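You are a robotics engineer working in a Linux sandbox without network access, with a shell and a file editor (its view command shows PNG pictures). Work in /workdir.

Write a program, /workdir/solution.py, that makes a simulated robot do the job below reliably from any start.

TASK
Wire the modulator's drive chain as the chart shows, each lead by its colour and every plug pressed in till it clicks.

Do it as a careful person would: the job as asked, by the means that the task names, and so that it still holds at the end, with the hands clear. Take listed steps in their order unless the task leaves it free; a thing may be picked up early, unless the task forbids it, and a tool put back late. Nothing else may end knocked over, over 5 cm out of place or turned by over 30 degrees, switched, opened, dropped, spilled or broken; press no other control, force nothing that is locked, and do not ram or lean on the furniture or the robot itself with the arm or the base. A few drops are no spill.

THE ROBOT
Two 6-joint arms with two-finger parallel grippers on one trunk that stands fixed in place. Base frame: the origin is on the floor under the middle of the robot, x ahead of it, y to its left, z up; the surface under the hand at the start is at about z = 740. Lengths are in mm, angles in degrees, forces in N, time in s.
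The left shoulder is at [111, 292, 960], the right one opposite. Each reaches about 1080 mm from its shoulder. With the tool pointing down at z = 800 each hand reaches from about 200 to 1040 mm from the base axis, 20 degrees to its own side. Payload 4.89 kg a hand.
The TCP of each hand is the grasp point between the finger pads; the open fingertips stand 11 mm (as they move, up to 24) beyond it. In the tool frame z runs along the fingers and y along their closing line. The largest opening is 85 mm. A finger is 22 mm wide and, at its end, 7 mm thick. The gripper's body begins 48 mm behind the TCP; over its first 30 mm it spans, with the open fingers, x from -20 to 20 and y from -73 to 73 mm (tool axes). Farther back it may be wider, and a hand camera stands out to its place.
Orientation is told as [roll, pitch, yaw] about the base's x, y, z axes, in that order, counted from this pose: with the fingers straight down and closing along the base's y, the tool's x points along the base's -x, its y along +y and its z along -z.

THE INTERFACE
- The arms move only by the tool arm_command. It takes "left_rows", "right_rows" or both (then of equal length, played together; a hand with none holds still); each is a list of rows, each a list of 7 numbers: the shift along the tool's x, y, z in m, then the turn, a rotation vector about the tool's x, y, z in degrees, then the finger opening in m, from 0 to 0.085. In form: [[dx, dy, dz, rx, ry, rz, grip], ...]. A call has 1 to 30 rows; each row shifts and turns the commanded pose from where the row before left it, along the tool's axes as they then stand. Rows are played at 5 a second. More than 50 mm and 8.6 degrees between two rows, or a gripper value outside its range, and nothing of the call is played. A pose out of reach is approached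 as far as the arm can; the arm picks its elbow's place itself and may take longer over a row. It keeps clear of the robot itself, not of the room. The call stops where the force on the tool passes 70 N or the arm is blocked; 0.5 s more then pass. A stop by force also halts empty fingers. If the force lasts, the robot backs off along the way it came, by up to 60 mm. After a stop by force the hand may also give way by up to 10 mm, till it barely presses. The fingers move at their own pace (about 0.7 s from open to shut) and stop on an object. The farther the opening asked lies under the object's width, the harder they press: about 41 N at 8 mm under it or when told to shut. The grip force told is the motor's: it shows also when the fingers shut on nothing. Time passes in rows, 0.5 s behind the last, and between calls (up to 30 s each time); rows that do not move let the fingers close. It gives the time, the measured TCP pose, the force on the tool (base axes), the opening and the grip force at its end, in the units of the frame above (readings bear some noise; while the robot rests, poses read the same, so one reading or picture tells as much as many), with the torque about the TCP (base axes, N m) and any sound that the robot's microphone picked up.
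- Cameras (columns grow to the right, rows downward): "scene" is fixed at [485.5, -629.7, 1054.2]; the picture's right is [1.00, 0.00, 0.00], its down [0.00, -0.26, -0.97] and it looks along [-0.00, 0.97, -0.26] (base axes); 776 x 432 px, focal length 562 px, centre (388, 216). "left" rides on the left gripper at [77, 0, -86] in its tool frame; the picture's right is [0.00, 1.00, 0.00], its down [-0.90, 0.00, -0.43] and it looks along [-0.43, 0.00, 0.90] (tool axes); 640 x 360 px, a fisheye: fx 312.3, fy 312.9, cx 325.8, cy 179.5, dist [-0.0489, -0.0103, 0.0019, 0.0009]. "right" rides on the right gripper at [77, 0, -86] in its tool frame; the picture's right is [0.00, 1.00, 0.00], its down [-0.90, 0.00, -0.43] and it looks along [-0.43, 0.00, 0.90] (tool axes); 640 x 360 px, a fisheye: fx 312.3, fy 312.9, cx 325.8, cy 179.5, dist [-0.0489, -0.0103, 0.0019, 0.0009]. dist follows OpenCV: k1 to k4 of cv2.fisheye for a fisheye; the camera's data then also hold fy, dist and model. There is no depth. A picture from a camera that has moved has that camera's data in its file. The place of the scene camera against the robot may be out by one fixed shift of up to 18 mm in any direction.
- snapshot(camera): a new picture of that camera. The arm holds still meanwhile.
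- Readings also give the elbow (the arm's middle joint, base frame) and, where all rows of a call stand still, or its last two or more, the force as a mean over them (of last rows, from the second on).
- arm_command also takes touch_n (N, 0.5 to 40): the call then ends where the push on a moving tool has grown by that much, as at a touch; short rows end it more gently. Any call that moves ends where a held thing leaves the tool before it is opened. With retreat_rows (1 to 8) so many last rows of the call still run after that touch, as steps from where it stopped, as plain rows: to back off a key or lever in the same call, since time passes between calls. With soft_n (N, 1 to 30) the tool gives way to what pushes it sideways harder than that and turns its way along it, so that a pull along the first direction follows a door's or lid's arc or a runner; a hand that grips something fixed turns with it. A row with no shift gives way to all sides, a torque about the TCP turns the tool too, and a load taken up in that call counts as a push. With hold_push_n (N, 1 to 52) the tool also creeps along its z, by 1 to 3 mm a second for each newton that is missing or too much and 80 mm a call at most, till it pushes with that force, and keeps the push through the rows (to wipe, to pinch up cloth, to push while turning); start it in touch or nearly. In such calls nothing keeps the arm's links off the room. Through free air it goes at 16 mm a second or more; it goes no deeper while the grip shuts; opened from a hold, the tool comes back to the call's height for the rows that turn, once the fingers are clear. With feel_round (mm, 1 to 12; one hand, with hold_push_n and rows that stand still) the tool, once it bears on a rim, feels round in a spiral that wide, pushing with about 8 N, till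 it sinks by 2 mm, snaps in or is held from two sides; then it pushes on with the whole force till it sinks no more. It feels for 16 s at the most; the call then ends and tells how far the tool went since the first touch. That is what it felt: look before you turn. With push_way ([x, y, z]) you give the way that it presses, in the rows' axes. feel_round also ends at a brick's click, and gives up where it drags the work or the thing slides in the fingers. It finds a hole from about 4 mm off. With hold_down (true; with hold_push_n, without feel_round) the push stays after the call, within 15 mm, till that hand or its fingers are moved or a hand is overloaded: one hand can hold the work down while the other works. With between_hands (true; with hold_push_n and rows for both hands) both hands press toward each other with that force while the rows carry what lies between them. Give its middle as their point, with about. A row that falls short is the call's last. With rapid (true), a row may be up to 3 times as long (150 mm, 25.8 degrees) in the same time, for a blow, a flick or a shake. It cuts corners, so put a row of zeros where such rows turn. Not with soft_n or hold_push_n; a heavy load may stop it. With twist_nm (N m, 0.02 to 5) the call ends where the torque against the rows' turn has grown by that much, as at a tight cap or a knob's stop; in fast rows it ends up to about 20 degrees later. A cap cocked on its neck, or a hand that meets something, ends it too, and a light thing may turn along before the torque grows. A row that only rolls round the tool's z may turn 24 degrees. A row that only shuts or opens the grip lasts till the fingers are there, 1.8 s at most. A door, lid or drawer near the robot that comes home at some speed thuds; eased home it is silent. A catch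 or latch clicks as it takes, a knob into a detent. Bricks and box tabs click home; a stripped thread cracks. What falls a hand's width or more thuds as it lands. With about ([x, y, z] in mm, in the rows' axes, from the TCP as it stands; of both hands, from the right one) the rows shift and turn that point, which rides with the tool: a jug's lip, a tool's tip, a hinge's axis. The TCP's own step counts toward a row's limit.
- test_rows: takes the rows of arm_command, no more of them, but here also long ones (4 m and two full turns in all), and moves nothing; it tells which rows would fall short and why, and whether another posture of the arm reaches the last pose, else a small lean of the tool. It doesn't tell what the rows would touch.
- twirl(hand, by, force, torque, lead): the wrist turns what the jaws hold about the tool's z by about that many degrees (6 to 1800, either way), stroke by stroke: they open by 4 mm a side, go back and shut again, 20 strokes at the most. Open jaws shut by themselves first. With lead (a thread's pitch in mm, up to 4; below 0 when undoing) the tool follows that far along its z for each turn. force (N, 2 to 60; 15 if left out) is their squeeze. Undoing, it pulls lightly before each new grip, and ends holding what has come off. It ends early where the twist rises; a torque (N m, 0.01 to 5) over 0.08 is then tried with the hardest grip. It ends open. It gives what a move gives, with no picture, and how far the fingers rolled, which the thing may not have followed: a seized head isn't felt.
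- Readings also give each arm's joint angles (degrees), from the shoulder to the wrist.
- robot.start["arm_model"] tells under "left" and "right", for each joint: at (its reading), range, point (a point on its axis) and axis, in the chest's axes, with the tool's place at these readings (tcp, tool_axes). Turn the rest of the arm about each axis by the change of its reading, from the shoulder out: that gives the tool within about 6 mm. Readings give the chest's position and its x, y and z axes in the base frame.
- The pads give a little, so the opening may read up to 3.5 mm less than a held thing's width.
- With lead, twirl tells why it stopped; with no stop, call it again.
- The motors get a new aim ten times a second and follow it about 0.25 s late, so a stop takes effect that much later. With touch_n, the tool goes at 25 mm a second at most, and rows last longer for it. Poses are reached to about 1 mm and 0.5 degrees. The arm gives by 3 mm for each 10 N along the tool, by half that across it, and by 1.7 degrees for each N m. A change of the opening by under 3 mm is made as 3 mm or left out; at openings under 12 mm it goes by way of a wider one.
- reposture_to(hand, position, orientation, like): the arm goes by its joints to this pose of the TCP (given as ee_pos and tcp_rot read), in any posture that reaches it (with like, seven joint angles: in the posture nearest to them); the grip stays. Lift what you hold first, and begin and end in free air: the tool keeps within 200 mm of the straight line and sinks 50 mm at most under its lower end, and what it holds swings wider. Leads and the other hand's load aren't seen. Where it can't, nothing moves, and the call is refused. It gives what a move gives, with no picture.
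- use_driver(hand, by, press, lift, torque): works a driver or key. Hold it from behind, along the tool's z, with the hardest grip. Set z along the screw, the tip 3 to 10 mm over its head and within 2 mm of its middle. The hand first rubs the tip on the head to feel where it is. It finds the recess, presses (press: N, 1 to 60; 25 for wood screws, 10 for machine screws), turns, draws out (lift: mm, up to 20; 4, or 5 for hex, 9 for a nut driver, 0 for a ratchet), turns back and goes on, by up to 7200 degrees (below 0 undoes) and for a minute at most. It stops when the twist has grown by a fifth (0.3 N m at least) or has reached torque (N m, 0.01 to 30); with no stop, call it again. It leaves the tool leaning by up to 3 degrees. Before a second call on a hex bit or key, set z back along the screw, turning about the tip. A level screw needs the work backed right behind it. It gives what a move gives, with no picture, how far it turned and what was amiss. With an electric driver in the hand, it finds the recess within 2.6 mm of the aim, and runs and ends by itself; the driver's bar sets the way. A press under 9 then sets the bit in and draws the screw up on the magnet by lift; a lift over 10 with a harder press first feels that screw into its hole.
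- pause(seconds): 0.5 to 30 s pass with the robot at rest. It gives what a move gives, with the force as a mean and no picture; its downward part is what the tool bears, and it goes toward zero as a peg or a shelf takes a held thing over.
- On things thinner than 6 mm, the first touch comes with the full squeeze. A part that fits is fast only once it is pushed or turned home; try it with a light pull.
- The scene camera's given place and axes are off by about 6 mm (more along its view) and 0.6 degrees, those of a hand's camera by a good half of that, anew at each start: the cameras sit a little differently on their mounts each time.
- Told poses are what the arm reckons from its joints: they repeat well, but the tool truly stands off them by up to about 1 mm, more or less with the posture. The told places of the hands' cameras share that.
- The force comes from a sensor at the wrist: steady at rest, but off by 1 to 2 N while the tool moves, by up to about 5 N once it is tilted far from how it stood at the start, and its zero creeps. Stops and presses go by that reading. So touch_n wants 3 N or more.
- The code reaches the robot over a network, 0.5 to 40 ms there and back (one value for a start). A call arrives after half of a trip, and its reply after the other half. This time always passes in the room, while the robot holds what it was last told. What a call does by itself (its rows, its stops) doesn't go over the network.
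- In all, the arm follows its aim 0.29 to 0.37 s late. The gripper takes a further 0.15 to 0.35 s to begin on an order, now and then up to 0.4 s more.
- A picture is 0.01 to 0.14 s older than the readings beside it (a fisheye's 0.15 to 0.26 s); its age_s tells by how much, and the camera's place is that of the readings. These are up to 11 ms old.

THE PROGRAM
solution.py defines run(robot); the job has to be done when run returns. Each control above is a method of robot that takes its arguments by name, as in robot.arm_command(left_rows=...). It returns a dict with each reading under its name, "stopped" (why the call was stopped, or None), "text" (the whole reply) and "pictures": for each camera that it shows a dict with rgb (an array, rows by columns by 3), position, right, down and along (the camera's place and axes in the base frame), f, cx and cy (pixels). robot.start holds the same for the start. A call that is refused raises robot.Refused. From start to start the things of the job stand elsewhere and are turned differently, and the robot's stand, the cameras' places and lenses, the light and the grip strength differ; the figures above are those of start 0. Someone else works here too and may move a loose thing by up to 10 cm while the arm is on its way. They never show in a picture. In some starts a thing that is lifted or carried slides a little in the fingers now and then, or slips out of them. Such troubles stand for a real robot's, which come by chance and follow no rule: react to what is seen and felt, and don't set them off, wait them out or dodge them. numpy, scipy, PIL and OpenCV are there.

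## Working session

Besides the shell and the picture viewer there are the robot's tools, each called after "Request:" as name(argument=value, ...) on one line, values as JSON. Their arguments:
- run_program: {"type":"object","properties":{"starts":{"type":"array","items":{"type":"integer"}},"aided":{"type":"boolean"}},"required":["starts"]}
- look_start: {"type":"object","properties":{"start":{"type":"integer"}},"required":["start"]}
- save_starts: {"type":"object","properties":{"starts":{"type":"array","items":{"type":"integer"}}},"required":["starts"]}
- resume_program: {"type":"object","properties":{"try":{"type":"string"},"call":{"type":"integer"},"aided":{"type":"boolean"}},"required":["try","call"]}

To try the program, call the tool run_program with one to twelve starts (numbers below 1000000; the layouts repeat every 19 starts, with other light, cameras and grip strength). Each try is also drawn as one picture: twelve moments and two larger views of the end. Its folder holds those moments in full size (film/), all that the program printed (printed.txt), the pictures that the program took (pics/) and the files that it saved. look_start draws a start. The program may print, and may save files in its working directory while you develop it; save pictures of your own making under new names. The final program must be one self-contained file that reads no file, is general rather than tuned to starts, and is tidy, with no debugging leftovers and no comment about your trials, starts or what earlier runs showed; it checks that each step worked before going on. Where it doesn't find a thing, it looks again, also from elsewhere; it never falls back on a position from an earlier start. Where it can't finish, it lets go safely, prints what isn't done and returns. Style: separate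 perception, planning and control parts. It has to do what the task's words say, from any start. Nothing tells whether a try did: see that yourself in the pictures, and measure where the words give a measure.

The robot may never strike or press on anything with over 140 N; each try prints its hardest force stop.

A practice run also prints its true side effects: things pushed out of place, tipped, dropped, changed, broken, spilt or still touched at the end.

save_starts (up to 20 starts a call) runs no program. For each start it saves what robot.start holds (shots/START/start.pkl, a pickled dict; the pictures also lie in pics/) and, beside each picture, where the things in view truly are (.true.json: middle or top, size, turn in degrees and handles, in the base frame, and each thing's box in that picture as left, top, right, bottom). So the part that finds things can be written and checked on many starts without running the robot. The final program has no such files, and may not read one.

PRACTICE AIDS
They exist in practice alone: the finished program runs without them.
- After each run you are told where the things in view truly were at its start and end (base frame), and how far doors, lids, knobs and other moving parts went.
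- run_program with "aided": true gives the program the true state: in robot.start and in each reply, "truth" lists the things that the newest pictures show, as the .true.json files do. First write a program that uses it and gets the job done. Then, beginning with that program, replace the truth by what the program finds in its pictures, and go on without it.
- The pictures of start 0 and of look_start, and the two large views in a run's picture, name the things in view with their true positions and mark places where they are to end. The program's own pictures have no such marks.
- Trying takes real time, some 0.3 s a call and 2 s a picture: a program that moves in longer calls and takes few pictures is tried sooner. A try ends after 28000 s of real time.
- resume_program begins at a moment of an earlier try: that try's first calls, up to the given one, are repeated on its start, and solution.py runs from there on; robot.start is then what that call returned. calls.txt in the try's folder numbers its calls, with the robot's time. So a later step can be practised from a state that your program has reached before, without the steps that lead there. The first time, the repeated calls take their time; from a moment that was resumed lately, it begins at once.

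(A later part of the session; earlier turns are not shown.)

Request:
run_program(starts=[95,96,98,100,101,102,104,106,108,109,112,113], aided=false)

```text
start 95: the program ran to its end; ended at 1083 s after 504 calls; force stops 0; side effects: none; picture: runs/022_start95/film.png
truly, at the start (base frame, mm): blue coax lead middle [514.0, 434.0, 742.0]; blue coax plug middle [432.0, 406.0, 747.0], turned -74.0 degrees; blue coax plug middle [447.0, 356.0, 747.0], turned -74.0 degrees; red coax lead middle [508.0, 291.0, 742.0]; red coax plug middle [426.0, 285.0, 747.0], turned -95.0 degrees; red coax plug middle [422.0, 231.0, 747.0], turned -95.0 degrees; white coax lead middle [441.0, 138.0, 743.0]; white coax plug middle [354.0, 194.0, 747.0], turned -107.0 degrees; white coax plug middle [338.0, 142.0, 747.0], turned -107.0 degrees; green coax lead middle [508.0, 62.0, 743.0]; green coax plug middle [435.0, 123.0, 747.0], turned -92.0 degrees; green coax plug middle [433.0, 69.0, 747.0], turned -92.0 degrees; yellow coax lead middle [500.0, -88.0, 743.0]; yellow coax plug middle [409.0, -94.0, 747.0], turned -88.0 degrees; yellow coax plug middle [411.0, -147.0, 747.0], turned -88.0 degrees; slotted holder middle [498.0, -190.0, 757.0], turned -90.0 degrees
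truly, at the end (base frame, mm): blue coax lead middle [649.0, 179.0, 803.0]; blue coax plug middle [613.0, 295.0, 787.0], turned -95.0 degrees; blue coax plug middle [613.0, 53.0, 788.0], turned -80.0 degrees; red coax lead middle [653.0, 201.0, 783.0]; red coax plug middle [613.0, 150.0, 786.0], turned -74.0 degrees; red coax plug middle [613.0, 222.0, 787.0], turned 14.0 degrees; white coax lead middle [675.0, -23.0, 825.0]; white coax plug middle [613.0, -65.0, 787.0], turned -66.0 degrees; white coax plug middle [613.0, 7.0, 787.0], turned 90.0 degrees; green coax lead middle [638.0, 377.0, 810.0]; green coax plug middle [613.0, 375.0, 786.0], turned -90.0 degrees; green coax plug middle [613.0, 440.0, 787.0], turned -87.0 degrees; yellow coax lead middle [644.0, 224.0, 802.0]; yellow coax plug middle [613.0, 110.0, 787.0], turned -73.0 degrees; yellow coax plug middle [613.0, 335.0, 788.0], turned 21.0 degrees; isolator middle [398.0, -585.0, 762.0], turned -90.0 degrees
All five leads are plugged in.

start 96: the program ran to its end; ended at 1118 s after 519 calls; force stops 0; side effects: none; picture: runs/022_start96/film.png
truly, at the start (base frame, mm): blue coax lead middle [579.0, 420.0, 743.0]; blue coax plug middle [503.0, 428.0, 747.0], turned -75.0 degrees; blue coax plug middle [517.0, 376.0, 747.0], turned -75.0 degrees; red coax lead middle [588.0, 208.0, 752.0]; red coax plug middle [504.0, 228.0, 747.0], turned -85.0 degrees; red coax plug middle [509.0, 174.0, 747.0], turned -85.0 degrees; white coax lead middle [533.0, 290.0, 743.0]; white coax plug middle [433.0, 314.0, 747.0], turned -89.0 degrees; white coax plug middle [435.0, 260.0, 747.0], turned -89.0 degrees; green coax lead middle [505.0, 185.0, 743.0]; green coax plug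 middle [411.0, 227.0, 747.0], turned -99.0 degrees; green coax plug middle [403.0, 173.0, 747.0], turned -99.0 degrees; yellow coax lead middle [530.0, -104.0, 743.0]; yellow coax plug middle [433.0, -71.0, 747.0], turned -94.0 degrees; yellow coax plug middle [430.0, -124.0, 747.0], turned -94.0 degrees; slotted holder middle [548.0, -190.0, 757.0], turned -90.0 degrees
truly, at the end (base frame, mm): blue coax lead middle [660.0, 161.0, 843.0]; blue coax plug middle [663.0, 53.0, 787.0], turned 85.0 degrees; blue coax plug middle [663.0, 295.0, 787.0], turned -91.0 degrees; red coax lead middle [702.0, 171.0, 784.0]; red coax plug middle [664.0, 150.0, 787.0], turned -99.0 degrees; red coax plug middle [663.0, 222.0, 787.0], turned -106.0 degrees; white coax lead middle [721.0, -19.0, 797.0]; white coax plug middle [663.0, 7.0, 787.0], turned -32.0 degrees; white coax plug middle [663.0, -65.0, 787.0], turned -73.0 degrees; green coax lead middle [714.0, 409.0, 785.0]; green coax plug middle [663.0, 440.0, 788.0], turned -77.0 degrees; green coax plug middle [662.0, 375.0, 787.0], turned -8.0 degrees; yellow coax lead middle [705.0, 218.0, 801.0]; yellow coax plug middle [663.0, 335.0, 787.0], turned -110.0 degrees; yellow coax plug middle [662.0, 110.0, 787.0], turned -80.0 degrees; isolator middle [448.0, -585.0, 762.0], turned -90.0 degrees
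All five leads are plugged in.

start 98: the program ran to its end; ended at 1518 s after 679 calls; force stops 0; side effects: none; picture: runs/022_start98/film.png
truly, at the start (base frame, mm): blue coax lead middle [505.0, 638.0, 743.0]; blue coax plug middle [400.0, 626.0, 747.0], turned -59.0 degrees; blue coax plug middle [427.0, 582.0, 747.0], turned -59.0 degrees; red coax lead middle [490.0, 318.0, 743.0]; red coax plug middle [423.0, 397.0, 747.0], turned -124.0 degrees; red coax plug middle [393.0, 352.0, 747.0], turned -124.0 degrees; white coax lead middle [517.0, 296.0, 743.0]; white coax plug middle [426.0, 285.0, 747.0], turned -69.0 degrees; white coax plug middle [445.0, 235.0, 747.0], turned -69.0 degrees; green coax lead middle [471.0, 102.0, 743.0]; green coax plug middle [389.0, 165.0, 747.0], turned -112.0 degrees; green coax plug middle [369.0, 115.0, 747.0], turned -112.0 degrees; yellow coax lead middle [494.0, -72.0, 743.0]; yellow coax plug middle [403.0, -23.0, 747.0], turned -97.0 degrees; yellow coax plug middle [396.0, -77.0, 747.0], turned -97.0 degrees; slotted holder middle [598.0, -90.0, 757.0], turned -90.0 degrees
truly, at the end (base frame, mm): blue coax lead middle [654.0, 269.0, 816.0]; blue coax plug middle [612.0, 395.0, 787.0], turned -168.0 degrees; blue coax plug middle [613.0, 153.0, 787.0], turned -79.0 degrees; red coax lead middle [669.0, 294.0, 793.0]; red coax plug middle [613.0, 322.0, 788.0], turned -124.0 degrees; red coax plug middle [613.0, 250.0, 787.0], turned -72.0 degrees; white coax lead middle [658.0, 81.0, 792.0]; white coax plug middle [612.0, 107.0, 787.0], turned -163.0 degrees; white coax plug middle [613.0, 35.0, 787.0], turned 142.0 degrees; green coax lead middle [672.0, 498.0, 799.0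]; green coax plug middle [613.0, 540.0, 787.0], turned -99.0 degrees; green coax plug middle [612.0, 475.0, 787.0], turned -108.0 degrees; yellow coax lead middle [657.0, 326.0, 815.0]; yellow coax plug middle [613.0, 210.0, 787.0], turned -83.0 degrees; yellow coax plug middle [613.0, 435.0, 788.0], turned 84.0 degrees; wiring chart middle [814.0, 302.0, 873.0], turned -98.0 degrees
Setback (last check): the fingers can't get at the jack
Setback (last check): the fingers can't get at the jack
Setback (white): no plug lies there
Setback (white): no plug lies there
Setback (white): no plug lies there
Setback (white): no plug lies there
All five leads are plugged in.

start 100: the program ran to its end; ended at 2313 s after 1061 calls; force stops 1, the hardest at 86 N; side effects: none; picture: runs/022_start100/film.png
truly, at the start (base frame, mm): blue coax lead middle [610.0, 534.0, 743.0]; blue coax plug middle [507.0, 535.0, 747.0], turned -76.0 degrees; blue coax plug middle [520.0, 484.0, 747.0], turned -76.0 degrees; red coax lead middle [617.0, 262.0, 772.0]; red coax plug middle [533.0, 310.0, 747.0], turned -102.0 degrees; red coax plug middle [522.0, 258.0, 747.0], turned -102.0 degrees; white coax lead middle [504.0, 310.0, 743.0]; white coax plug middle [401.0, 308.0, 747.0], turned -73.0 degrees; white coax plug middle [417.0, 256.0, 747.0], turned -73.0 degrees; green coax lead middle [492.0, 55.0, 743.0]; green coax plug middle [401.0, 104.0, 747.0], turned -103.0 degrees; green coax plug middle [389.0, 51.0, 747.0], turned -103.0 degrees; yellow coax lead middle [567.0, -46.0, 742.0]; yellow coax plug middle [479.0, -10.0, 747.0], turned -81.0 degrees; yellow coax plug middle [487.0, -63.0, 747.0], turned -81.0 degrees; slotted holder middle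 [548.0, -190.0, 757.0], turned -90.0 degrees
truly, at the end (base frame, mm): blue coax lead middle [698.0, 176.0, 808.0]; blue coax plug middle [663.0, 53.0, 787.0], turned 97.0 degrees; blue coax plug middle [663.0, 295.0, 787.0], turned -85.0 degrees; red coax lead middle [693.0, 174.0, 795.0]; red coax plug middle [663.0, 150.0, 787.0], turned -168.0 degrees; red coax plug middle [663.0, 223.0, 788.0], turned -116.0 degrees; white coax lead middle [722.0, -19.0, 837.0]; white coax plug middle [663.0, -65.0, 787.0], turned -73.0 degrees; white coax plug middle [663.0, 8.0, 787.0], turned 97.0 degrees; green coax lead middle [715.0, 403.0, 789.0]; green coax plug middle [663.0, 376.0, 787.0], turned 79.0 degrees; green coax plug middle [663.0, 440.0, 787.0], turned -79.0 degrees; yellow coax lead middle [688.0, 233.0, 809.0]; yellow coax plug middle [663.0, 110.0, 787.0], turned 138.0 degrees; yellow coax plug middle [663.0, 335.0, 787.0], turned 77.0 degrees; isolator middle [448.0, -585.0, 762.0], turned -90.0 degrees
Setback (yellow): the hand didn't get there: stopped in row 10 (left hand): the force on the tool changed by as much as was asked; the commanded pose now lies on the row's line, as far along as the tool got
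Setback (yellow): the hand didn't get there: stopped in row 17 (left hand): the force on the tool changed by as much as was asked; the commanded pose now lies on the row's line, as far along as the tool got
Setback (yellow): the hand didn't get there: stopped in row 11 (left hand): the force on the tool changed by as much as was asked; the commanded pose now lies on the row's line, as far along as the tool got
Setback (yellow): the plug has toppled out of its jack
Setback (yellow): no plug lies there
Setback (yellow): no plug lies there
Setback (yellow): no plug lies there
Setback (yellow): the plug has slid in the fingers
Setback (yellow): the fingers can't get at the plug
Setback (yellow): the fingers can't get at the plug
Setback (yellow): the fingers can't get at the plug
Setback (yellow): the fingers can't get at the plug
All five leads are plugged in.

start 101: the program ran to its end; ended at 1096 s after 498 calls; force stops 0; side effects: none; picture: runs/022_start101/film.png
truly, at the start (base frame, mm): blue coax lead middle [612.0, 452.0, 743.0]; blue coax plug middle [509.0, 449.0, 747.0], turned -74.0 degrees; blue coax plug middle [524.0, 398.0, 747.0], turned -74.0 degrees; red coax lead middle [677.0, 247.0, 743.0]; red coax plug middle [624.0, 233.0, 747.0], turned -109.0 degrees; red coax plug middle [606.0, 182.0, 747.0], turned -109.0 degrees; white coax lead middle [640.0, 146.0, 743.0]; white coax plug middle [618.0, 110.0, 747.0], turned -89.0 degrees; white coax plug middle [619.0, 57.0, 747.0], turned -89.0 degrees; green coax lead middle [624.0, 62.0, 743.0]; green coax plug middle [524.0, 87.0, 747.0], turned -89.0 degrees; green coax plug middle [526.0, 33.0, 747.0], turned -89.0 degrees; yellow coax lead middle [681.0,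 -54.0, 743.0]; yellow coax plug middle [622.0, -13.0, 747.0], turned -108.0 degrees; yellow coax plug middle [606.0, -65.0, 747.0], turned -108.0 degrees; slotted holder middle [648.0, -190.0, 757.0], turned -90.0 degrees
truly, at the end (base frame, mm): blue coax lead middle [806.0, 177.0, 813.0]; blue coax plug middle [763.0, 295.0, 787.0], turned -79.0 degrees; blue coax plug middle [763.0, 53.0, 787.0], turned -82.0 degrees; red coax lead middle [749.0, 201.0, 802.0]; red coax plug middle [763.0, 150.0, 786.0], turned -75.0 degrees; red coax plug middle [763.0, 223.0, 787.0], turned -91.0 degrees; white coax lead middle [802.0, -23.0, 779.0]; white coax plug middle [762.0, 7.0, 787.0], turned -68.0 degrees; white coax plug middle [763.0, -65.0, 788.0], turned 76.0 degrees; green coax lead middle [820.0, 387.0, 802.0]; green coax plug middle [763.0, 375.0, 787.0], turned 63.0 degrees; green coax plug middle [763.0, 440.0, 787.0], turned -79.0 degrees; yellow coax lead middle [753.0, 235.0, 804.0]; yellow coax plug middle [763.0, 110.0, 786.0], turned -75.0 degrees; yellow coax plug middle [763.0, 335.0, 787.0], turned -82.0 degrees; wiring chart middle [949.0, 251.0, 873.0], turned -92.0 degrees
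All five leads are plugged in.

start 102: the program ran to its end; ended at 1342 s after 602 calls; force stops 0; side effects: none; picture: runs/022_start102/film.png
truly, at the start (base frame, mm): blue coax lead middle [590.0, 520.0, 743.0]; blue coax plug middle [487.0, 512.0, 747.0], turned -70.0 degrees; blue coax plug middle [505.0, 462.0, 747.0], turned -70.0 degrees; red coax lead middle [649.0, 308.0, 742.0]; red coax plug middle [548.0, 329.0, 747.0], turned -83.0 degrees; red coax plug middle [555.0, 275.0, 747.0], turned -83.0 degrees; white coax lead middle [665.0, 187.0, 742.0]; white coax plug middle [582.0, 221.0, 747.0], turned -97.0 degrees; white coax plug middle [575.0, 168.0, 747.0], turned -97.0 degrees; green coax lead middle [608.0, 51.0, 743.0]; green coax plug middle [536.0, 124.0, 747.0], turned -120.0 degrees; green coax plug middle [509.0, 78.0, 747.0], turned -120.0 degrees; yellow coax lead middle [671.0, -100.0, 745.0]; yellow coax plug middle [605.0, -92.0, 747.0], turned -122.0 degrees; yellow coax plug middle [577.0, -138.0, 747.0], turned -122.0 degrees; slotted holder middle [648.0, -190.0, 757.0], turned -90.0 degrees
truly, at the end (base frame, mm): blue coax lead middle [801.0, 175.0, 830.0]; blue coax plug middle [763.0, 53.0, 787.0], turned 57.0 degrees; blue coax plug middle [763.0, 295.0, 787.0], turned -100.0 degrees; red coax lead middle [819.0, 206.0, 810.0]; red coax plug middle [763.0, 150.0, 787.0], turned -83.0 degrees; red coax plug middle [763.0, 223.0, 788.0], turned 131.0 degrees; white coax lead middle [789.0, -13.0, 859.0]; white coax plug middle [763.0, -65.0, 787.0], turned -78.0 degrees; white coax plug middle [762.0, 7.0, 787.0], turned 66.0 degrees; green coax lead middle [815.0, 392.0, 790.0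]; green coax plug middle [763.0, 440.0, 787.0], turned -78.0 degrees; green coax plug middle [763.0, 375.0, 787.0], turned -106.0 degrees; yellow coax lead middle [755.0, 219.0, 802.0]; yellow coax plug middle [763.0, 110.0, 787.0], turned -79.0 degrees; yellow coax plug middle [763.0, 335.0, 787.0], turned -75.0 degrees; wiring chart middle [968.0, 304.0, 873.0], turned -81.0 degrees
All five leads are plugged in.

start 104: the program ran to its end; ended at 1252 s after 557 calls; force stops 0; side effects: none; picture: runs/022_start104/film.png
truly, at the start (base frame, mm): blue coax lead middle [625.0, 524.0, 743.0]; blue coax plug middle [528.0, 528.0, 747.0], turned -82.0 degrees; blue coax plug middle [524.0, 511.0, 747.0], turned -90.0 degrees; red coax lead middle [500.0, 282.0, 743.0]; red coax plug middle [410.0, 333.0, 747.0], turned -104.0 degrees; red coax plug middle [397.0, 280.0, 747.0], turned -104.0 degrees; white coax lead middle [572.0, 205.0, 745.0]; white coax plug middle [487.0, 159.0, 747.0], turned -57.0 degrees; white coax plug middle [517.0, 114.0, 747.0], turned -57.0 degrees; green coax lead middle [520.0, 108.0, 743.0]; green coax plug middle [417.0, 109.0, 747.0], turned -75.0 degrees; green coax plug middle [431.0, 57.0, 747.0], turned -75.0 degrees; yellow coax lead middle [533.0, -88.0, 743.0]; yellow coax plug middle [431.0, -97.0, 747.0], turned -70.0 degrees; yellow coax plug middle [450.0, -148.0, 747.0], turned -70.0 degrees; slotted holder middle [648.0, -190.0, 757.0], turned -90.0 degrees
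truly, at the end (base frame, mm): blue coax lead middle [701.0, 176.0, 828.0]; blue coax plug middle [663.0, 295.0, 787.0], turned 78.0 degrees; blue coax plug middle [663.0, 53.0, 786.0], turned -115.0 degrees; red coax lead middle [721.0, 191.0, 792.0]; red coax plug middle [663.0, 222.0, 787.0], turned -123.0 degrees; red coax plug middle [663.0, 150.0, 787.0], turned -66.0 degrees; white coax lead middle [714.0, -22.0, 793.0]; white coax plug middle [663.0, -65.0, 787.0], turned 118.0 degrees; white coax plug middle [662.0, 7.0, 787.0], turned 94.0 degrees; green coax lead middle [721.0, 398.0, 804.0]; green coax plug middle [663.0, 375.0, 787.0], turned 102.0 degrees; green coax plug middle [663.0, 440.0, 788.0], turned -74.0 degrees; yellow coax lead middle [706.0, 225.0, 832.0]; yellow coax plug middle [663.0, 110.0, 788.0], turned -74.0 degrees; yellow coax plug middle [664.0, 335.0, 787.0], turned 105.0 degrees; isolator middle [448.0, -585.0, 762.0], turned -90.0 degrees
Setback (blue): something lies under a finger
All five leads are plugged in.

start 106: the program ran to its end; ended at 1181 s after 516 calls; force stops 0; side effects: none; picture: runs/022_start106/film.png
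truly, at the start (base frame, mm): blue coax lead middle [440.0, 461.0, 743.0]; blue coax plug middle [367.0, 534.0, 747.0], turned -120.0 degrees; blue coax plug middle [340.0, 488.0, 747.0], turned -120.0 degrees; red coax lead middle [493.0, 368.0, 756.0]; red coax plug middle [435.0, 409.0, 747.0], turned -64.0 degrees; red coax plug middle [460.0, 361.0, 747.0], turned -63.0 degrees; white coax lead middle [384.0, 255.0, 743.0]; white coax plug middle [285.0, 226.0, 747.0], turned -58.0 degrees; white coax plug middle [314.0, 180.0, 747.0], turned -58.0 degrees; green coax lead middle [479.0, 106.0, 742.0]; green coax plug middle [419.0, 112.0, 747.0], turned -107.0 degrees; green coax plug middle [403.0, 61.0, 747.0], turned -107.0 degrees; yellow coax lead middle [444.0, -30.0, 748.0]; yellow coax plug middle [407.0, -8.0, 747.0], turned -95.0 degrees; yellow coax plug middle [403.0, -59.0, 747.0], turned -95.0 degrees; slotted holder middle [548.0, -140.0, 757.0], turned -90.0 degrees
truly, at the end (base frame, mm): blue coax lead middle [604.0, 225.0, 807.0]; blue coax plug middle [563.0, 345.0, 787.0], turned -88.0 degrees; blue coax plug middle [563.0, 103.0, 787.0], turned -74.0 degrees; red coax lead middle [593.0, 261.0, 789.0]; red coax plug middle [563.0, 273.0, 786.0], turned -169.0 degrees; red coax plug middle [563.0, 200.0, 787.0], turned -71.0 degrees; white coax lead middle [617.0, 27.0, 847.0]; white coax plug middle [563.0, -15.0, 787.0], turned -73.0 degrees; white coax plug middle [563.0, 57.0, 787.0], turned 103.0 degrees; green coax lead middle [593.0, 443.0, 792.0]; green coax plug middle [563.0, 425.0, 786.0], turned 76.0 degrees; green coax plug middle [563.0, 490.0, 787.0], turned -93.0 degrees; yellow coax lead middle [598.0, 270.0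, 806.0]; yellow coax plug middle [562.0, 385.0, 787.0], turned -102.0 degrees; yellow coax plug middle [563.0, 160.0, 787.0], turned -85.0 degrees; wiring chart middle [770.0, 282.0, 873.0], turned -80.0 degrees
Setback (red): the plug has slid in the fingers
All five leads are plugged in.

start 108: the program ran to its end; ended at 1117 s after 502 calls; force stops 0; side effects: none; picture: runs/022_start108/film.png
truly, at the start (base frame, mm): blue coax lead middle [559.0, 461.0, 743.0]; blue coax plug middle [490.0, 543.0, 747.0], turned -104.0 degrees; blue coax plug middle [477.0, 492.0, 747.0], turned -104.0 degrees; red coax lead middle [563.0, 309.0, 742.0]; red coax plug middle [493.0, 358.0, 747.0], turned -119.0 degrees; red coax plug middle [466.0, 311.0, 747.0], turned -119.0 degrees; white coax lead middle [581.0, 173.0, 743.0]; white coax plug middle [507.0, 170.0, 747.0], turned -70.0 degrees; white coax plug middle [525.0, 119.0, 747.0], turned -70.0 degrees; green coax lead middle [564.0, 42.0, 743.0]; green coax plug middle [482.0, 41.0, 747.0], turned -91.0 degrees; green coax plug middle [481.0, -13.0, 747.0], turned -91.0 degrees; yellow coax lead middle [441.0, 9.0, 742.0]; yellow coax plug middle [380.0, 89.0, 747.0], turned -84.0 degrees; yellow coax plug middle [386.0, 35.0, 747.0], turned -84.0 degrees; slotted holder middle [548.0, -190.0, 757.0], turned -90.0 degrees
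truly, at the end (base frame, mm): blue coax lead middle [707.0, 171.0, 815.0]; blue coax plug middle [664.0, 295.0, 787.0], turned -86.0 degrees; blue coax plug middle [663.0, 53.0, 786.0], turned -83.0 degrees; red coax lead middle [716.0, 201.0, 796.0]; red coax plug middle [663.0, 223.0, 786.0], turned -80.0 degrees; red coax plug middle [663.0, 150.0, 787.0], turned -82.0 degrees; white coax lead middle [699.0, -10.0, 798.0]; white coax plug middle [663.0, -65.0, 787.0], turned -80.0 degrees; white coax plug middle [663.0, 7.0, 787.0], turned -86.0 degrees; green coax lead middle [702.0, 401.0, 783.0]; green coax plug middle [664.0, 375.0, 787.0], turned 61.0 degrees; green coax plug middle [663.0, 440.0, 786.0], turned -79.0 degrees; yellow coax lead middle [665.0, 206.0, 815.0]; yellow coax plug middle [663.0, 335.0, 787.0], turned 78.0 degrees; yellow coax plug middle [663.0, 110.0, 788.0], turned -81.0 degrees; isolator middle [448.0, -585.0, 762.0], turned -90.0 degrees
All five leads are plugged in.

start 109: the program ran to its end; ended at 1108 s after 508 calls; force stops 0; side effects: none; picture: runs/022_start109/film.png
truly, at the start (base frame, mm): blue coax lead middle [431.0, 489.0, 743.0]; blue coax plug middle [329.0, 479.0, 747.0], turned -69.0 degrees; blue coax plug middle [348.0, 429.0, 747.0], turned -69.0 degrees; red coax lead middle [463.0, 327.0, 743.0]; red coax plug middle [364.0, 354.0, 747.0], turned -90.0 degrees; red coax plug middle [364.0, 300.0, 747.0], turned -90.0 degrees; white coax lead middle [498.0, 162.0, 742.0]; white coax plug middle [417.0, 181.0, 747.0], turned -112.0 degrees; white coax plug middle [397.0, 132.0, 747.0], turned -112.0 degrees; green coax lead middle [517.0, 42.0, 742.0]; green coax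 plug middle [448.0, 49.0, 747.0], turned -110.0 degrees; green coax plug middle [429.0, -1.0, 747.0], turned -110.0 degrees; yellow coax lead middle [490.0, -141.0, 743.0]; yellow coax plug middle [408.0, -87.0, 747.0], turned -117.0 degrees; yellow coax plug middle [384.0, -135.0, 747.0], turned -117.0 degrees; slotted holder middle [598.0, -190.0, 757.0], turned -90.0 degrees
truly, at the end (base frame, mm): blue coax lead middle [646.0, 183.0, 810.0]; blue coax plug middle [613.0, 295.0, 786.0], turned -124.0 degrees; blue coax plug middle [613.0, 53.0, 787.0], turned -63.0 degrees; red coax lead middle [669.0, 191.0, 789.0]; red coax plug middle [613.0, 222.0, 787.0], turned -121.0 degrees; red coax plug middle [613.0, 150.0, 786.0], turned -70.0 degrees; white coax lead middle [656.0, -18.0, 789.0]; white coax plug middle [613.0, -65.0, 786.0], turned -64.0 degrees; white coax plug middle [613.0, 7.0, 786.0], turned 38.0 degrees; green coax lead middle [620.0, 431.0, 824.0]; green coax plug middle [613.0, 440.0, 787.0], turned -80.0 degrees; green coax plug middle [613.0, 375.0, 786.0], turned -52.0 degrees; yellow coax lead middle [632.0, 221.0, 851.0]; yellow coax plug middle [613.0, 110.0, 788.0], turned -75.0 degrees; yellow coax plug middle [613.0, 335.0, 787.0], turned 104.0 degrees; isolator middle [398.0, -585.0, 762.0], turned -90.0 degrees
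All five leads are plugged in.

start 112: the program ran to its end; ended at 1171 s after 529 calls; force stops 0; side effects: none; picture: runs/022_start112/film.png
truly, at the start (base frame, mm): blue coax lead middle [694.0, 547.0, 742.0]; blue coax plug middle [597.0, 512.0, 747.0], turned -54.0 degrees; blue coax plug middle [628.0, 468.0, 747.0], turned -54.0 degrees; red coax lead middle [694.0, 318.0, 749.0]; red coax plug middle [639.0, 374.0, 747.0], turned -116.0 degrees; red coax plug middle [616.0, 325.0, 747.0], turned -116.0 degrees; white coax lead middle [695.0, 178.0, 749.0]; white coax plug middle [620.0, 169.0, 747.0], turned -69.0 degrees; white coax plug middle [639.0, 118.0, 747.0], turned -69.0 degrees; green coax lead middle [604.0, 82.0, 743.0]; green coax plug middle [496.0, 76.0, 747.0], turned -55.0 degrees; green coax plug middle [527.0, 32.0, 747.0], turned -55.0 degrees; yellow coax lead middle [586.0, -109.0, 743.0]; yellow coax plug middle [493.0, -64.0, 747.0], turned -101.0 degrees; yellow coax plug middle [483.0, -117.0, 747.0], turned -101.0 degrees; end mirror middle [548.0, -227.0, 763.0], turned -90.0 degrees
truly, at the end (base frame, mm): blue coax lead middle [793.0, 180.0, 809.0]; blue coax plug middle [762.0, 53.0, 788.0], turned 79.0 degrees; blue coax plug middle [763.0, 295.0, 787.0], turned -101.0 degrees; red coax lead middle [811.0, 195.0, 794.0]; red coax plug middle [763.0, 223.0, 788.0], turned -93.0 degrees; red coax plug middle [763.0, 150.0, 787.0], turned -75.0 degrees; white coax lead middle [803.0, -33.0, 781.0]; white coax plug middle [763.0, -65.0, 787.0], turned -77.0 degrees; white coax plug middle [763.0, 7.0, 787.0], turned -84.0 degrees; green coax lead middle [810.0, 400.0, 787.0]; green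 coax plug middle [763.0, 375.0, 787.0], turned -106.0 degrees; green coax plug middle [763.0, 440.0, 786.0], turned -83.0 degrees; yellow coax lead middle [808.0, 222.0, 822.0]; yellow coax plug middle [763.0, 110.0, 787.0], turned -74.0 degrees; yellow coax plug middle [763.0, 335.0, 787.0], turned 129.0 degrees; wiring chart middle [975.0, 239.0, 873.0], turned -93.0 degrees
All five leads are plugged in.

start 113: the program ran to its end; ended at 1183 s after 533 calls; force stops 0; side effects: none; picture: runs/022_start113/film.png
truly, at the start (base frame, mm): blue coax lead middle [583.0, 451.0, 743.0]; blue coax plug middle [517.0, 513.0, 747.0], turned -66.0 degrees; blue coax plug middle [539.0, 464.0, 747.0], turned -66.0 degrees; red coax lead middle [506.0, 253.0, 743.0]; red coax plug middle [429.0, 321.0, 747.0], turned -116.0 degrees; red coax plug middle [405.0, 272.0, 747.0], turned -116.0 degrees; white coax lead middle [578.0, 185.0, 747.0]; white coax plug middle [501.0, 234.0, 747.0], turned -109.0 degrees; white coax plug middle [483.0, 183.0, 747.0], turned -109.0 degrees; green coax lead middle [546.0, 66.0, 742.0]; green coax plug middle [461.0, 120.0, 747.0], turned -109.0 degrees; green coax plug middle [444.0, 70.0, 747.0], turned -109.0 degrees; yellow coax lead middle [546.0, -79.0, 743.0]; yellow coax plug middle [446.0, -90.0, 747.0], turned -73.0 degrees; yellow coax plug middle [462.0, -141.0, 747.0], turned -73.0 degrees; slotted holder middle [548.0, -190.0, 757.0], turned -90.0 degrees
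truly, at the end (base frame, mm): blue coax lead middle [680.0, 166.0, 819.0]; blue coax plug middle [663.0, 295.0, 786.0], turned -87.0 degrees; blue coax plug middle [662.0, 53.0, 788.0], turned -89.0 degrees; red coax lead middle [717.0, 192.0, 847.0]; red coax plug middle [663.0, 150.0, 787.0], turned -82.0 degrees; red coax plug middle [663.0, 223.0, 787.0], turned 102.0 degrees; white coax lead middle [718.0, -16.0, 796.0]; white coax plug middle [663.0, 7.0, 787.0], turned -80.0 degrees; white coax plug middle [663.0, -65.0, 787.0], turned -84.0 degrees; green coax lead middle [717.0, 401.0, 788.0]; green coax plug middle [663.0, 440.0, 787.0], turned -89.0 degrees; green coax plug middle [663.0, 376.0, 788.0], turned -115.0 degrees; yellow coax lead middle [690.0, 225.0, 846.0]; yellow coax plug middle [663.0, 110.0, 786.0], turned -78.0 degrees; yellow coax plug middle [663.0, 335.0, 788.0], turned 66.0 degrees; wiring chart middle [883.0, 193.0, 873.0], turned -85.0 degrees
All five leads are plugged in.
```

```bash
cd /workdir && md5sum solution.py && ls runs/022_start100 runs/022_start100/pics | head -12; grep -v "arm_command$\|snapshot$" runs/022_start100/calls.txt | head -20 | cut -c1-200; cat runs/022_start100/printed.txt | cut -c1-100 | head -20; for s in 100 98; do awk '/snapshot/{n++; printf "%d:c%s,t%d ", n,$1,$2} END{print ""}' runs/022_start$s/calls.txt | cut -c1-2600; done
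```

```text
7aa0741c4a78dc5d312aa82e9f4aa8bf  solution.py
runs/022_start100:
calls.txt
film
film.png
pics
printed.txt
solution.py

runs/022_start100/pics:
000_left.json
000_left.png
000_right.json
Setback (yellow): the hand didn't get there: stopped in row 10 (left hand): the force on the tool ch
Setback (yellow): the hand didn't get there: stopped in row 17 (left hand): the force on the tool ch
Setback (yellow): the hand didn't get there: stopped in row 11 (left hand): the force on the tool ch
Setback (yellow): the plug has toppled out of its jack
Setback (yellow): no plug lies there
Setback (yellow): no plug lies there
Setback (yellow): no plug lies there
Setback (yellow): the plug has slid in the fingers
Setback (yellow): the fingers can't get at the plug
Setback (yellow): the fingers can't get at the plug
Setback (yellow): the fingers can't get at the plug
Setback (yellow): the fingers can't get at the plug
All five leads are plugged in.
1:c3,t5 2:c5,t8 3:c7,t12 4:c9,t15 5:c11,t18 6:c13,t21 7:c15,t25 8:c17,t27 9:c19,t30 10:c21,t33 11:c23,t36 12:c25,t47 13:c27,t49 14:c34,t60 15:c70,t144 16:c72,t147 17:c74,t150 18:c76,t161 19:c78,t162 20:c92,t197 21:c94,t200 22:c96,t203 23:c98,t214 24:c100,t215 25:c107,t226 26:c141,t310 27:c143,t313 28:c145,t316 29:c147,t325 30:c149,t327 31:c156,t339 32:c200,t434 33:c202,t437 34:c204,t440 35:c206,t449 36:c208,t451 37:c215,t464 38:c226,t506 39:c228,t509 40:c230,t511 41:c232,t521 42:c234,t523 43:c240,t533 44:c251,t576 45:c253,t579 46:c255,t581 47:c257,t591 48:c259,t592 49:c272,t617 50:c274,t620 51:c276,t623 52:c278,t632 53:c280,t633 54:c286,t643 55:c297,t682 56:c299,t685 57:c301,t687 58:c356,t809 59:c358,t812 60:c360,t815 61:c362,t824 62:c364,t826 63:c370,t838 64:c416,t943 65:c418,t945 66:c420,t948 67:c422,t958 68:c424,t960 69:c428,t967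 70:c430,t970 71:c432,t973 72:c434,t982 73:c436,t984 74:c440,t991 75:c442,t994 76:c444,t997 77:c446,t1006 78:c448,t1008 79:c455,t1019 80:c482,t1087 81:c484,t1090 82:c486,t1092 83:c488,t1102 84:c490,t1103 85:c496,t1115 86:c531,t1199 87:c533,t1202 88:c535,t1204 89:c537,t1213 90:c539,t1215 91:c553,t1249 92:c555,t1252 93:c557,t1255 94:c559,t1263 95:c561,t1265 96:c568,t1276 97:c593,t1341 98:c595,t1344 99:c597,t1347 100:c599,t1355 101:c601,t1356 102:c608,t1369 103:c649,t1461 104:c651,t1464 105:c653,t1467 106:c655,t1473 107:c657,t1474 108:c664,t1486 109:c692,t1555 110:c694,t1557 111:c696,t1560 112:c698,t1567 113:c700,t1568 114:c707,t1580 115:c743,t1666 116:c745,t1669 117:c747,t1672 118:c749,t1675 119:c751,t1677 120:c753,t1680 121:c755,t1682 122:c757,t1684 123:c759,t1691 124:c761,t1693 125:c765,t1700 126:c767,t1703 127:c769,t1706 128:c771,t1709 129:c773,t1711 130:c775,t1714 131:c777,t1716 132:c779,t1718 133:c811,t1812 134:c813,t1815 135:c815,t1818 136:c817,t1823 137:c819,t1825 138:c833,t1853 139:c835,t1856 140:c837,t1859 141:c839,t1864 142:c841,t1865 143:c848,t1876 144:c886,t1964 145:c888,t1967 146:c890,t1969 147:c892,t1974 148:c894,t1975 149:c898,t1983 150:c900,t1986 151:c902,t1988 152:c904,t1993 153:c906,t1995 154:c910,t2003 155:c912,t2005 156:c914,t2008 157:c916,t2013 158:c918,t2014 159:c922,t2022 160:c924,t2025 161:c926,t2028 162:c928,t2032 163:c930,t2034 164:c934,t2042 165:c936,t2044 166:c938,t2047 167:c986,t2154 168:c988,t2156 169:c990,t2159 170:c992,t2163 171:c994,t2165 172:c1008,t2199 173:c1010,t2202 174:c1012,t2205 175:c1014,t2209 176:c1016,t2211 177:c1022,t2223 178:c1056,t2305 179:c1058,t2307 180:c1060,t2310 
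1:c3,t6 2:c5,t10 3:c7,t13 4:c9,t16 5:c11,t19 6:c13,t23 7:c15,t26 8:c17,t29 9:c19,t32 10:c21,t35 11:c23,t38 12:c25,t50 13:c27,t51 14:c34,t65 15:c69,t149 16:c71,t152 17:c73,t154 18:c75,t165 19:c77,t167 20:c84,t179 21:c107,t244 22:c109,t247 23:c111,t250 24:c113,t259 25:c115,t261 26:c122,t272 27:c158,t362 28:c160,t365 29:c162,t368 30:c164,t377 31:c166,t378 32:c173,t390 33:c205,t468 34:c207,t471 35:c209,t474 36:c211,t482 37:c213,t483 38:c220,t495 39:c256,t581 40:c258,t584 41:c260,t587 42:c262,t596 43:c264,t597 44:c271,t609 45:c303,t690 46:c305,t693 47:c307,t696 48:c309,t703 49:c311,t705 50:c325,t735 51:c327,t738 52:c329,t741 53:c331,t748 54:c333,t750 55:c340,t761 56:c377,t850 57:c379,t853 58:c381,t856 59:c383,t863 60:c385,t864 61:c392,t877 62:c414,t939 63:c416,t942 64:c418,t945 65:c420,t951 66:c422,t952 67:c429,t964 68:c455,t1033 69:c457,t1036 70:c459,t1038 71:c461,t1044 72:c463,t1045 73:c470,t1059 74:c503,t1145 75:c505,t1148 76:c507,t1150 77:c513,t1167 78:c515,t1170 79:c517,t1172 80:c523,t1188 81:c525,t1191 82:c527,t1194 83:c535,t1214 84:c537,t1216 85:c539,t1219 86:c541,t1225 87:c543,t1226 88:c547,t1234 89:c549,t1237 90:c551,t1240 91:c553,t1246 92:c555,t1247 93:c559,t1254 94:c561,t1257 95:c563,t1260 96:c565,t1265 97:c567,t1267 98:c571,t1274 99:c573,t1277 100:c575,t1280 101:c577,t1286 102:c579,t1287 103:c583,t1294 104:c585,t1297 105:c587,t1299 106:c626,t1398 107:c628,t1401 108:c630,t1404 109:c632,t1409 110:c634,t1411 111:c640,t1423 112:c674,t1510 113:c676,t1512 114:c678,t1515 
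```

```bash
cd /workdir && md5sum solution.py old/final1.py && wc -l solution.py && ls && ls -d */022* 2>/dev/null; cat dev/show.py
```

```text
7aa0741c4a78dc5d312aa82e9f4aa8bf  solution.py
7aa0741c4a78dc5d312aa82e9f4aa8bf  old/final1.py
1528 solution.py
__pycache__
dev
old
pics
runs
shots
solution.py
src
start0
tmp
runs/022_start100
runs/022_start101
runs/022_start102
runs/022_start104
runs/022_start106
runs/022_start108
runs/022_start109
runs/022_start112
runs/022_start113
runs/022_start95
runs/022_start96
runs/022_start98
import sys,glob,cv2,numpy as np
run=sys.argv[1]; cols=int(sys.argv[2]); sc=float(sys.argv[3])
fs=sorted([f for f in glob.glob(f'/workdir/runs/{run}/pics/*.png') if not f.split('/')[-1].startswith('000_')],key=lambda f:int(f.split('/')[-1].split('_')[0]))
ims=[]
for a in sys.argv[4:]:
    if ':' in a:
        r,a=a.split(':'); g=sorted([f for f in glob.glob(f'/workdir/runs/{r}/pics/*.png') if not f.split('/')[-1].startswith('000_')],key=lambda f:int(f.split('/')[-1].split('_')[0]))
    else: g=fs; r=''
    n=int(a); im=cv2.imread(g[n-1 if n>0 else n]); im=cv2.resize(im,(int(640*sc),int(360*sc)),interpolation=cv2.INTER_AREA if sc<1 else cv2.INTER_CUBIC)
    cv2.putText(im,r+' '+a,(5,18),0,0.6,(255,0,255),2); ims.append(im)
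while len(ims)%cols: ims.append(np.zeros_like(ims[0]))
cv2.imwrite('/workdir/tmp/a.png',np.vstack([np.hstack(ims[i:i+cols]) for i in range(0,len(ims),cols)]))
```

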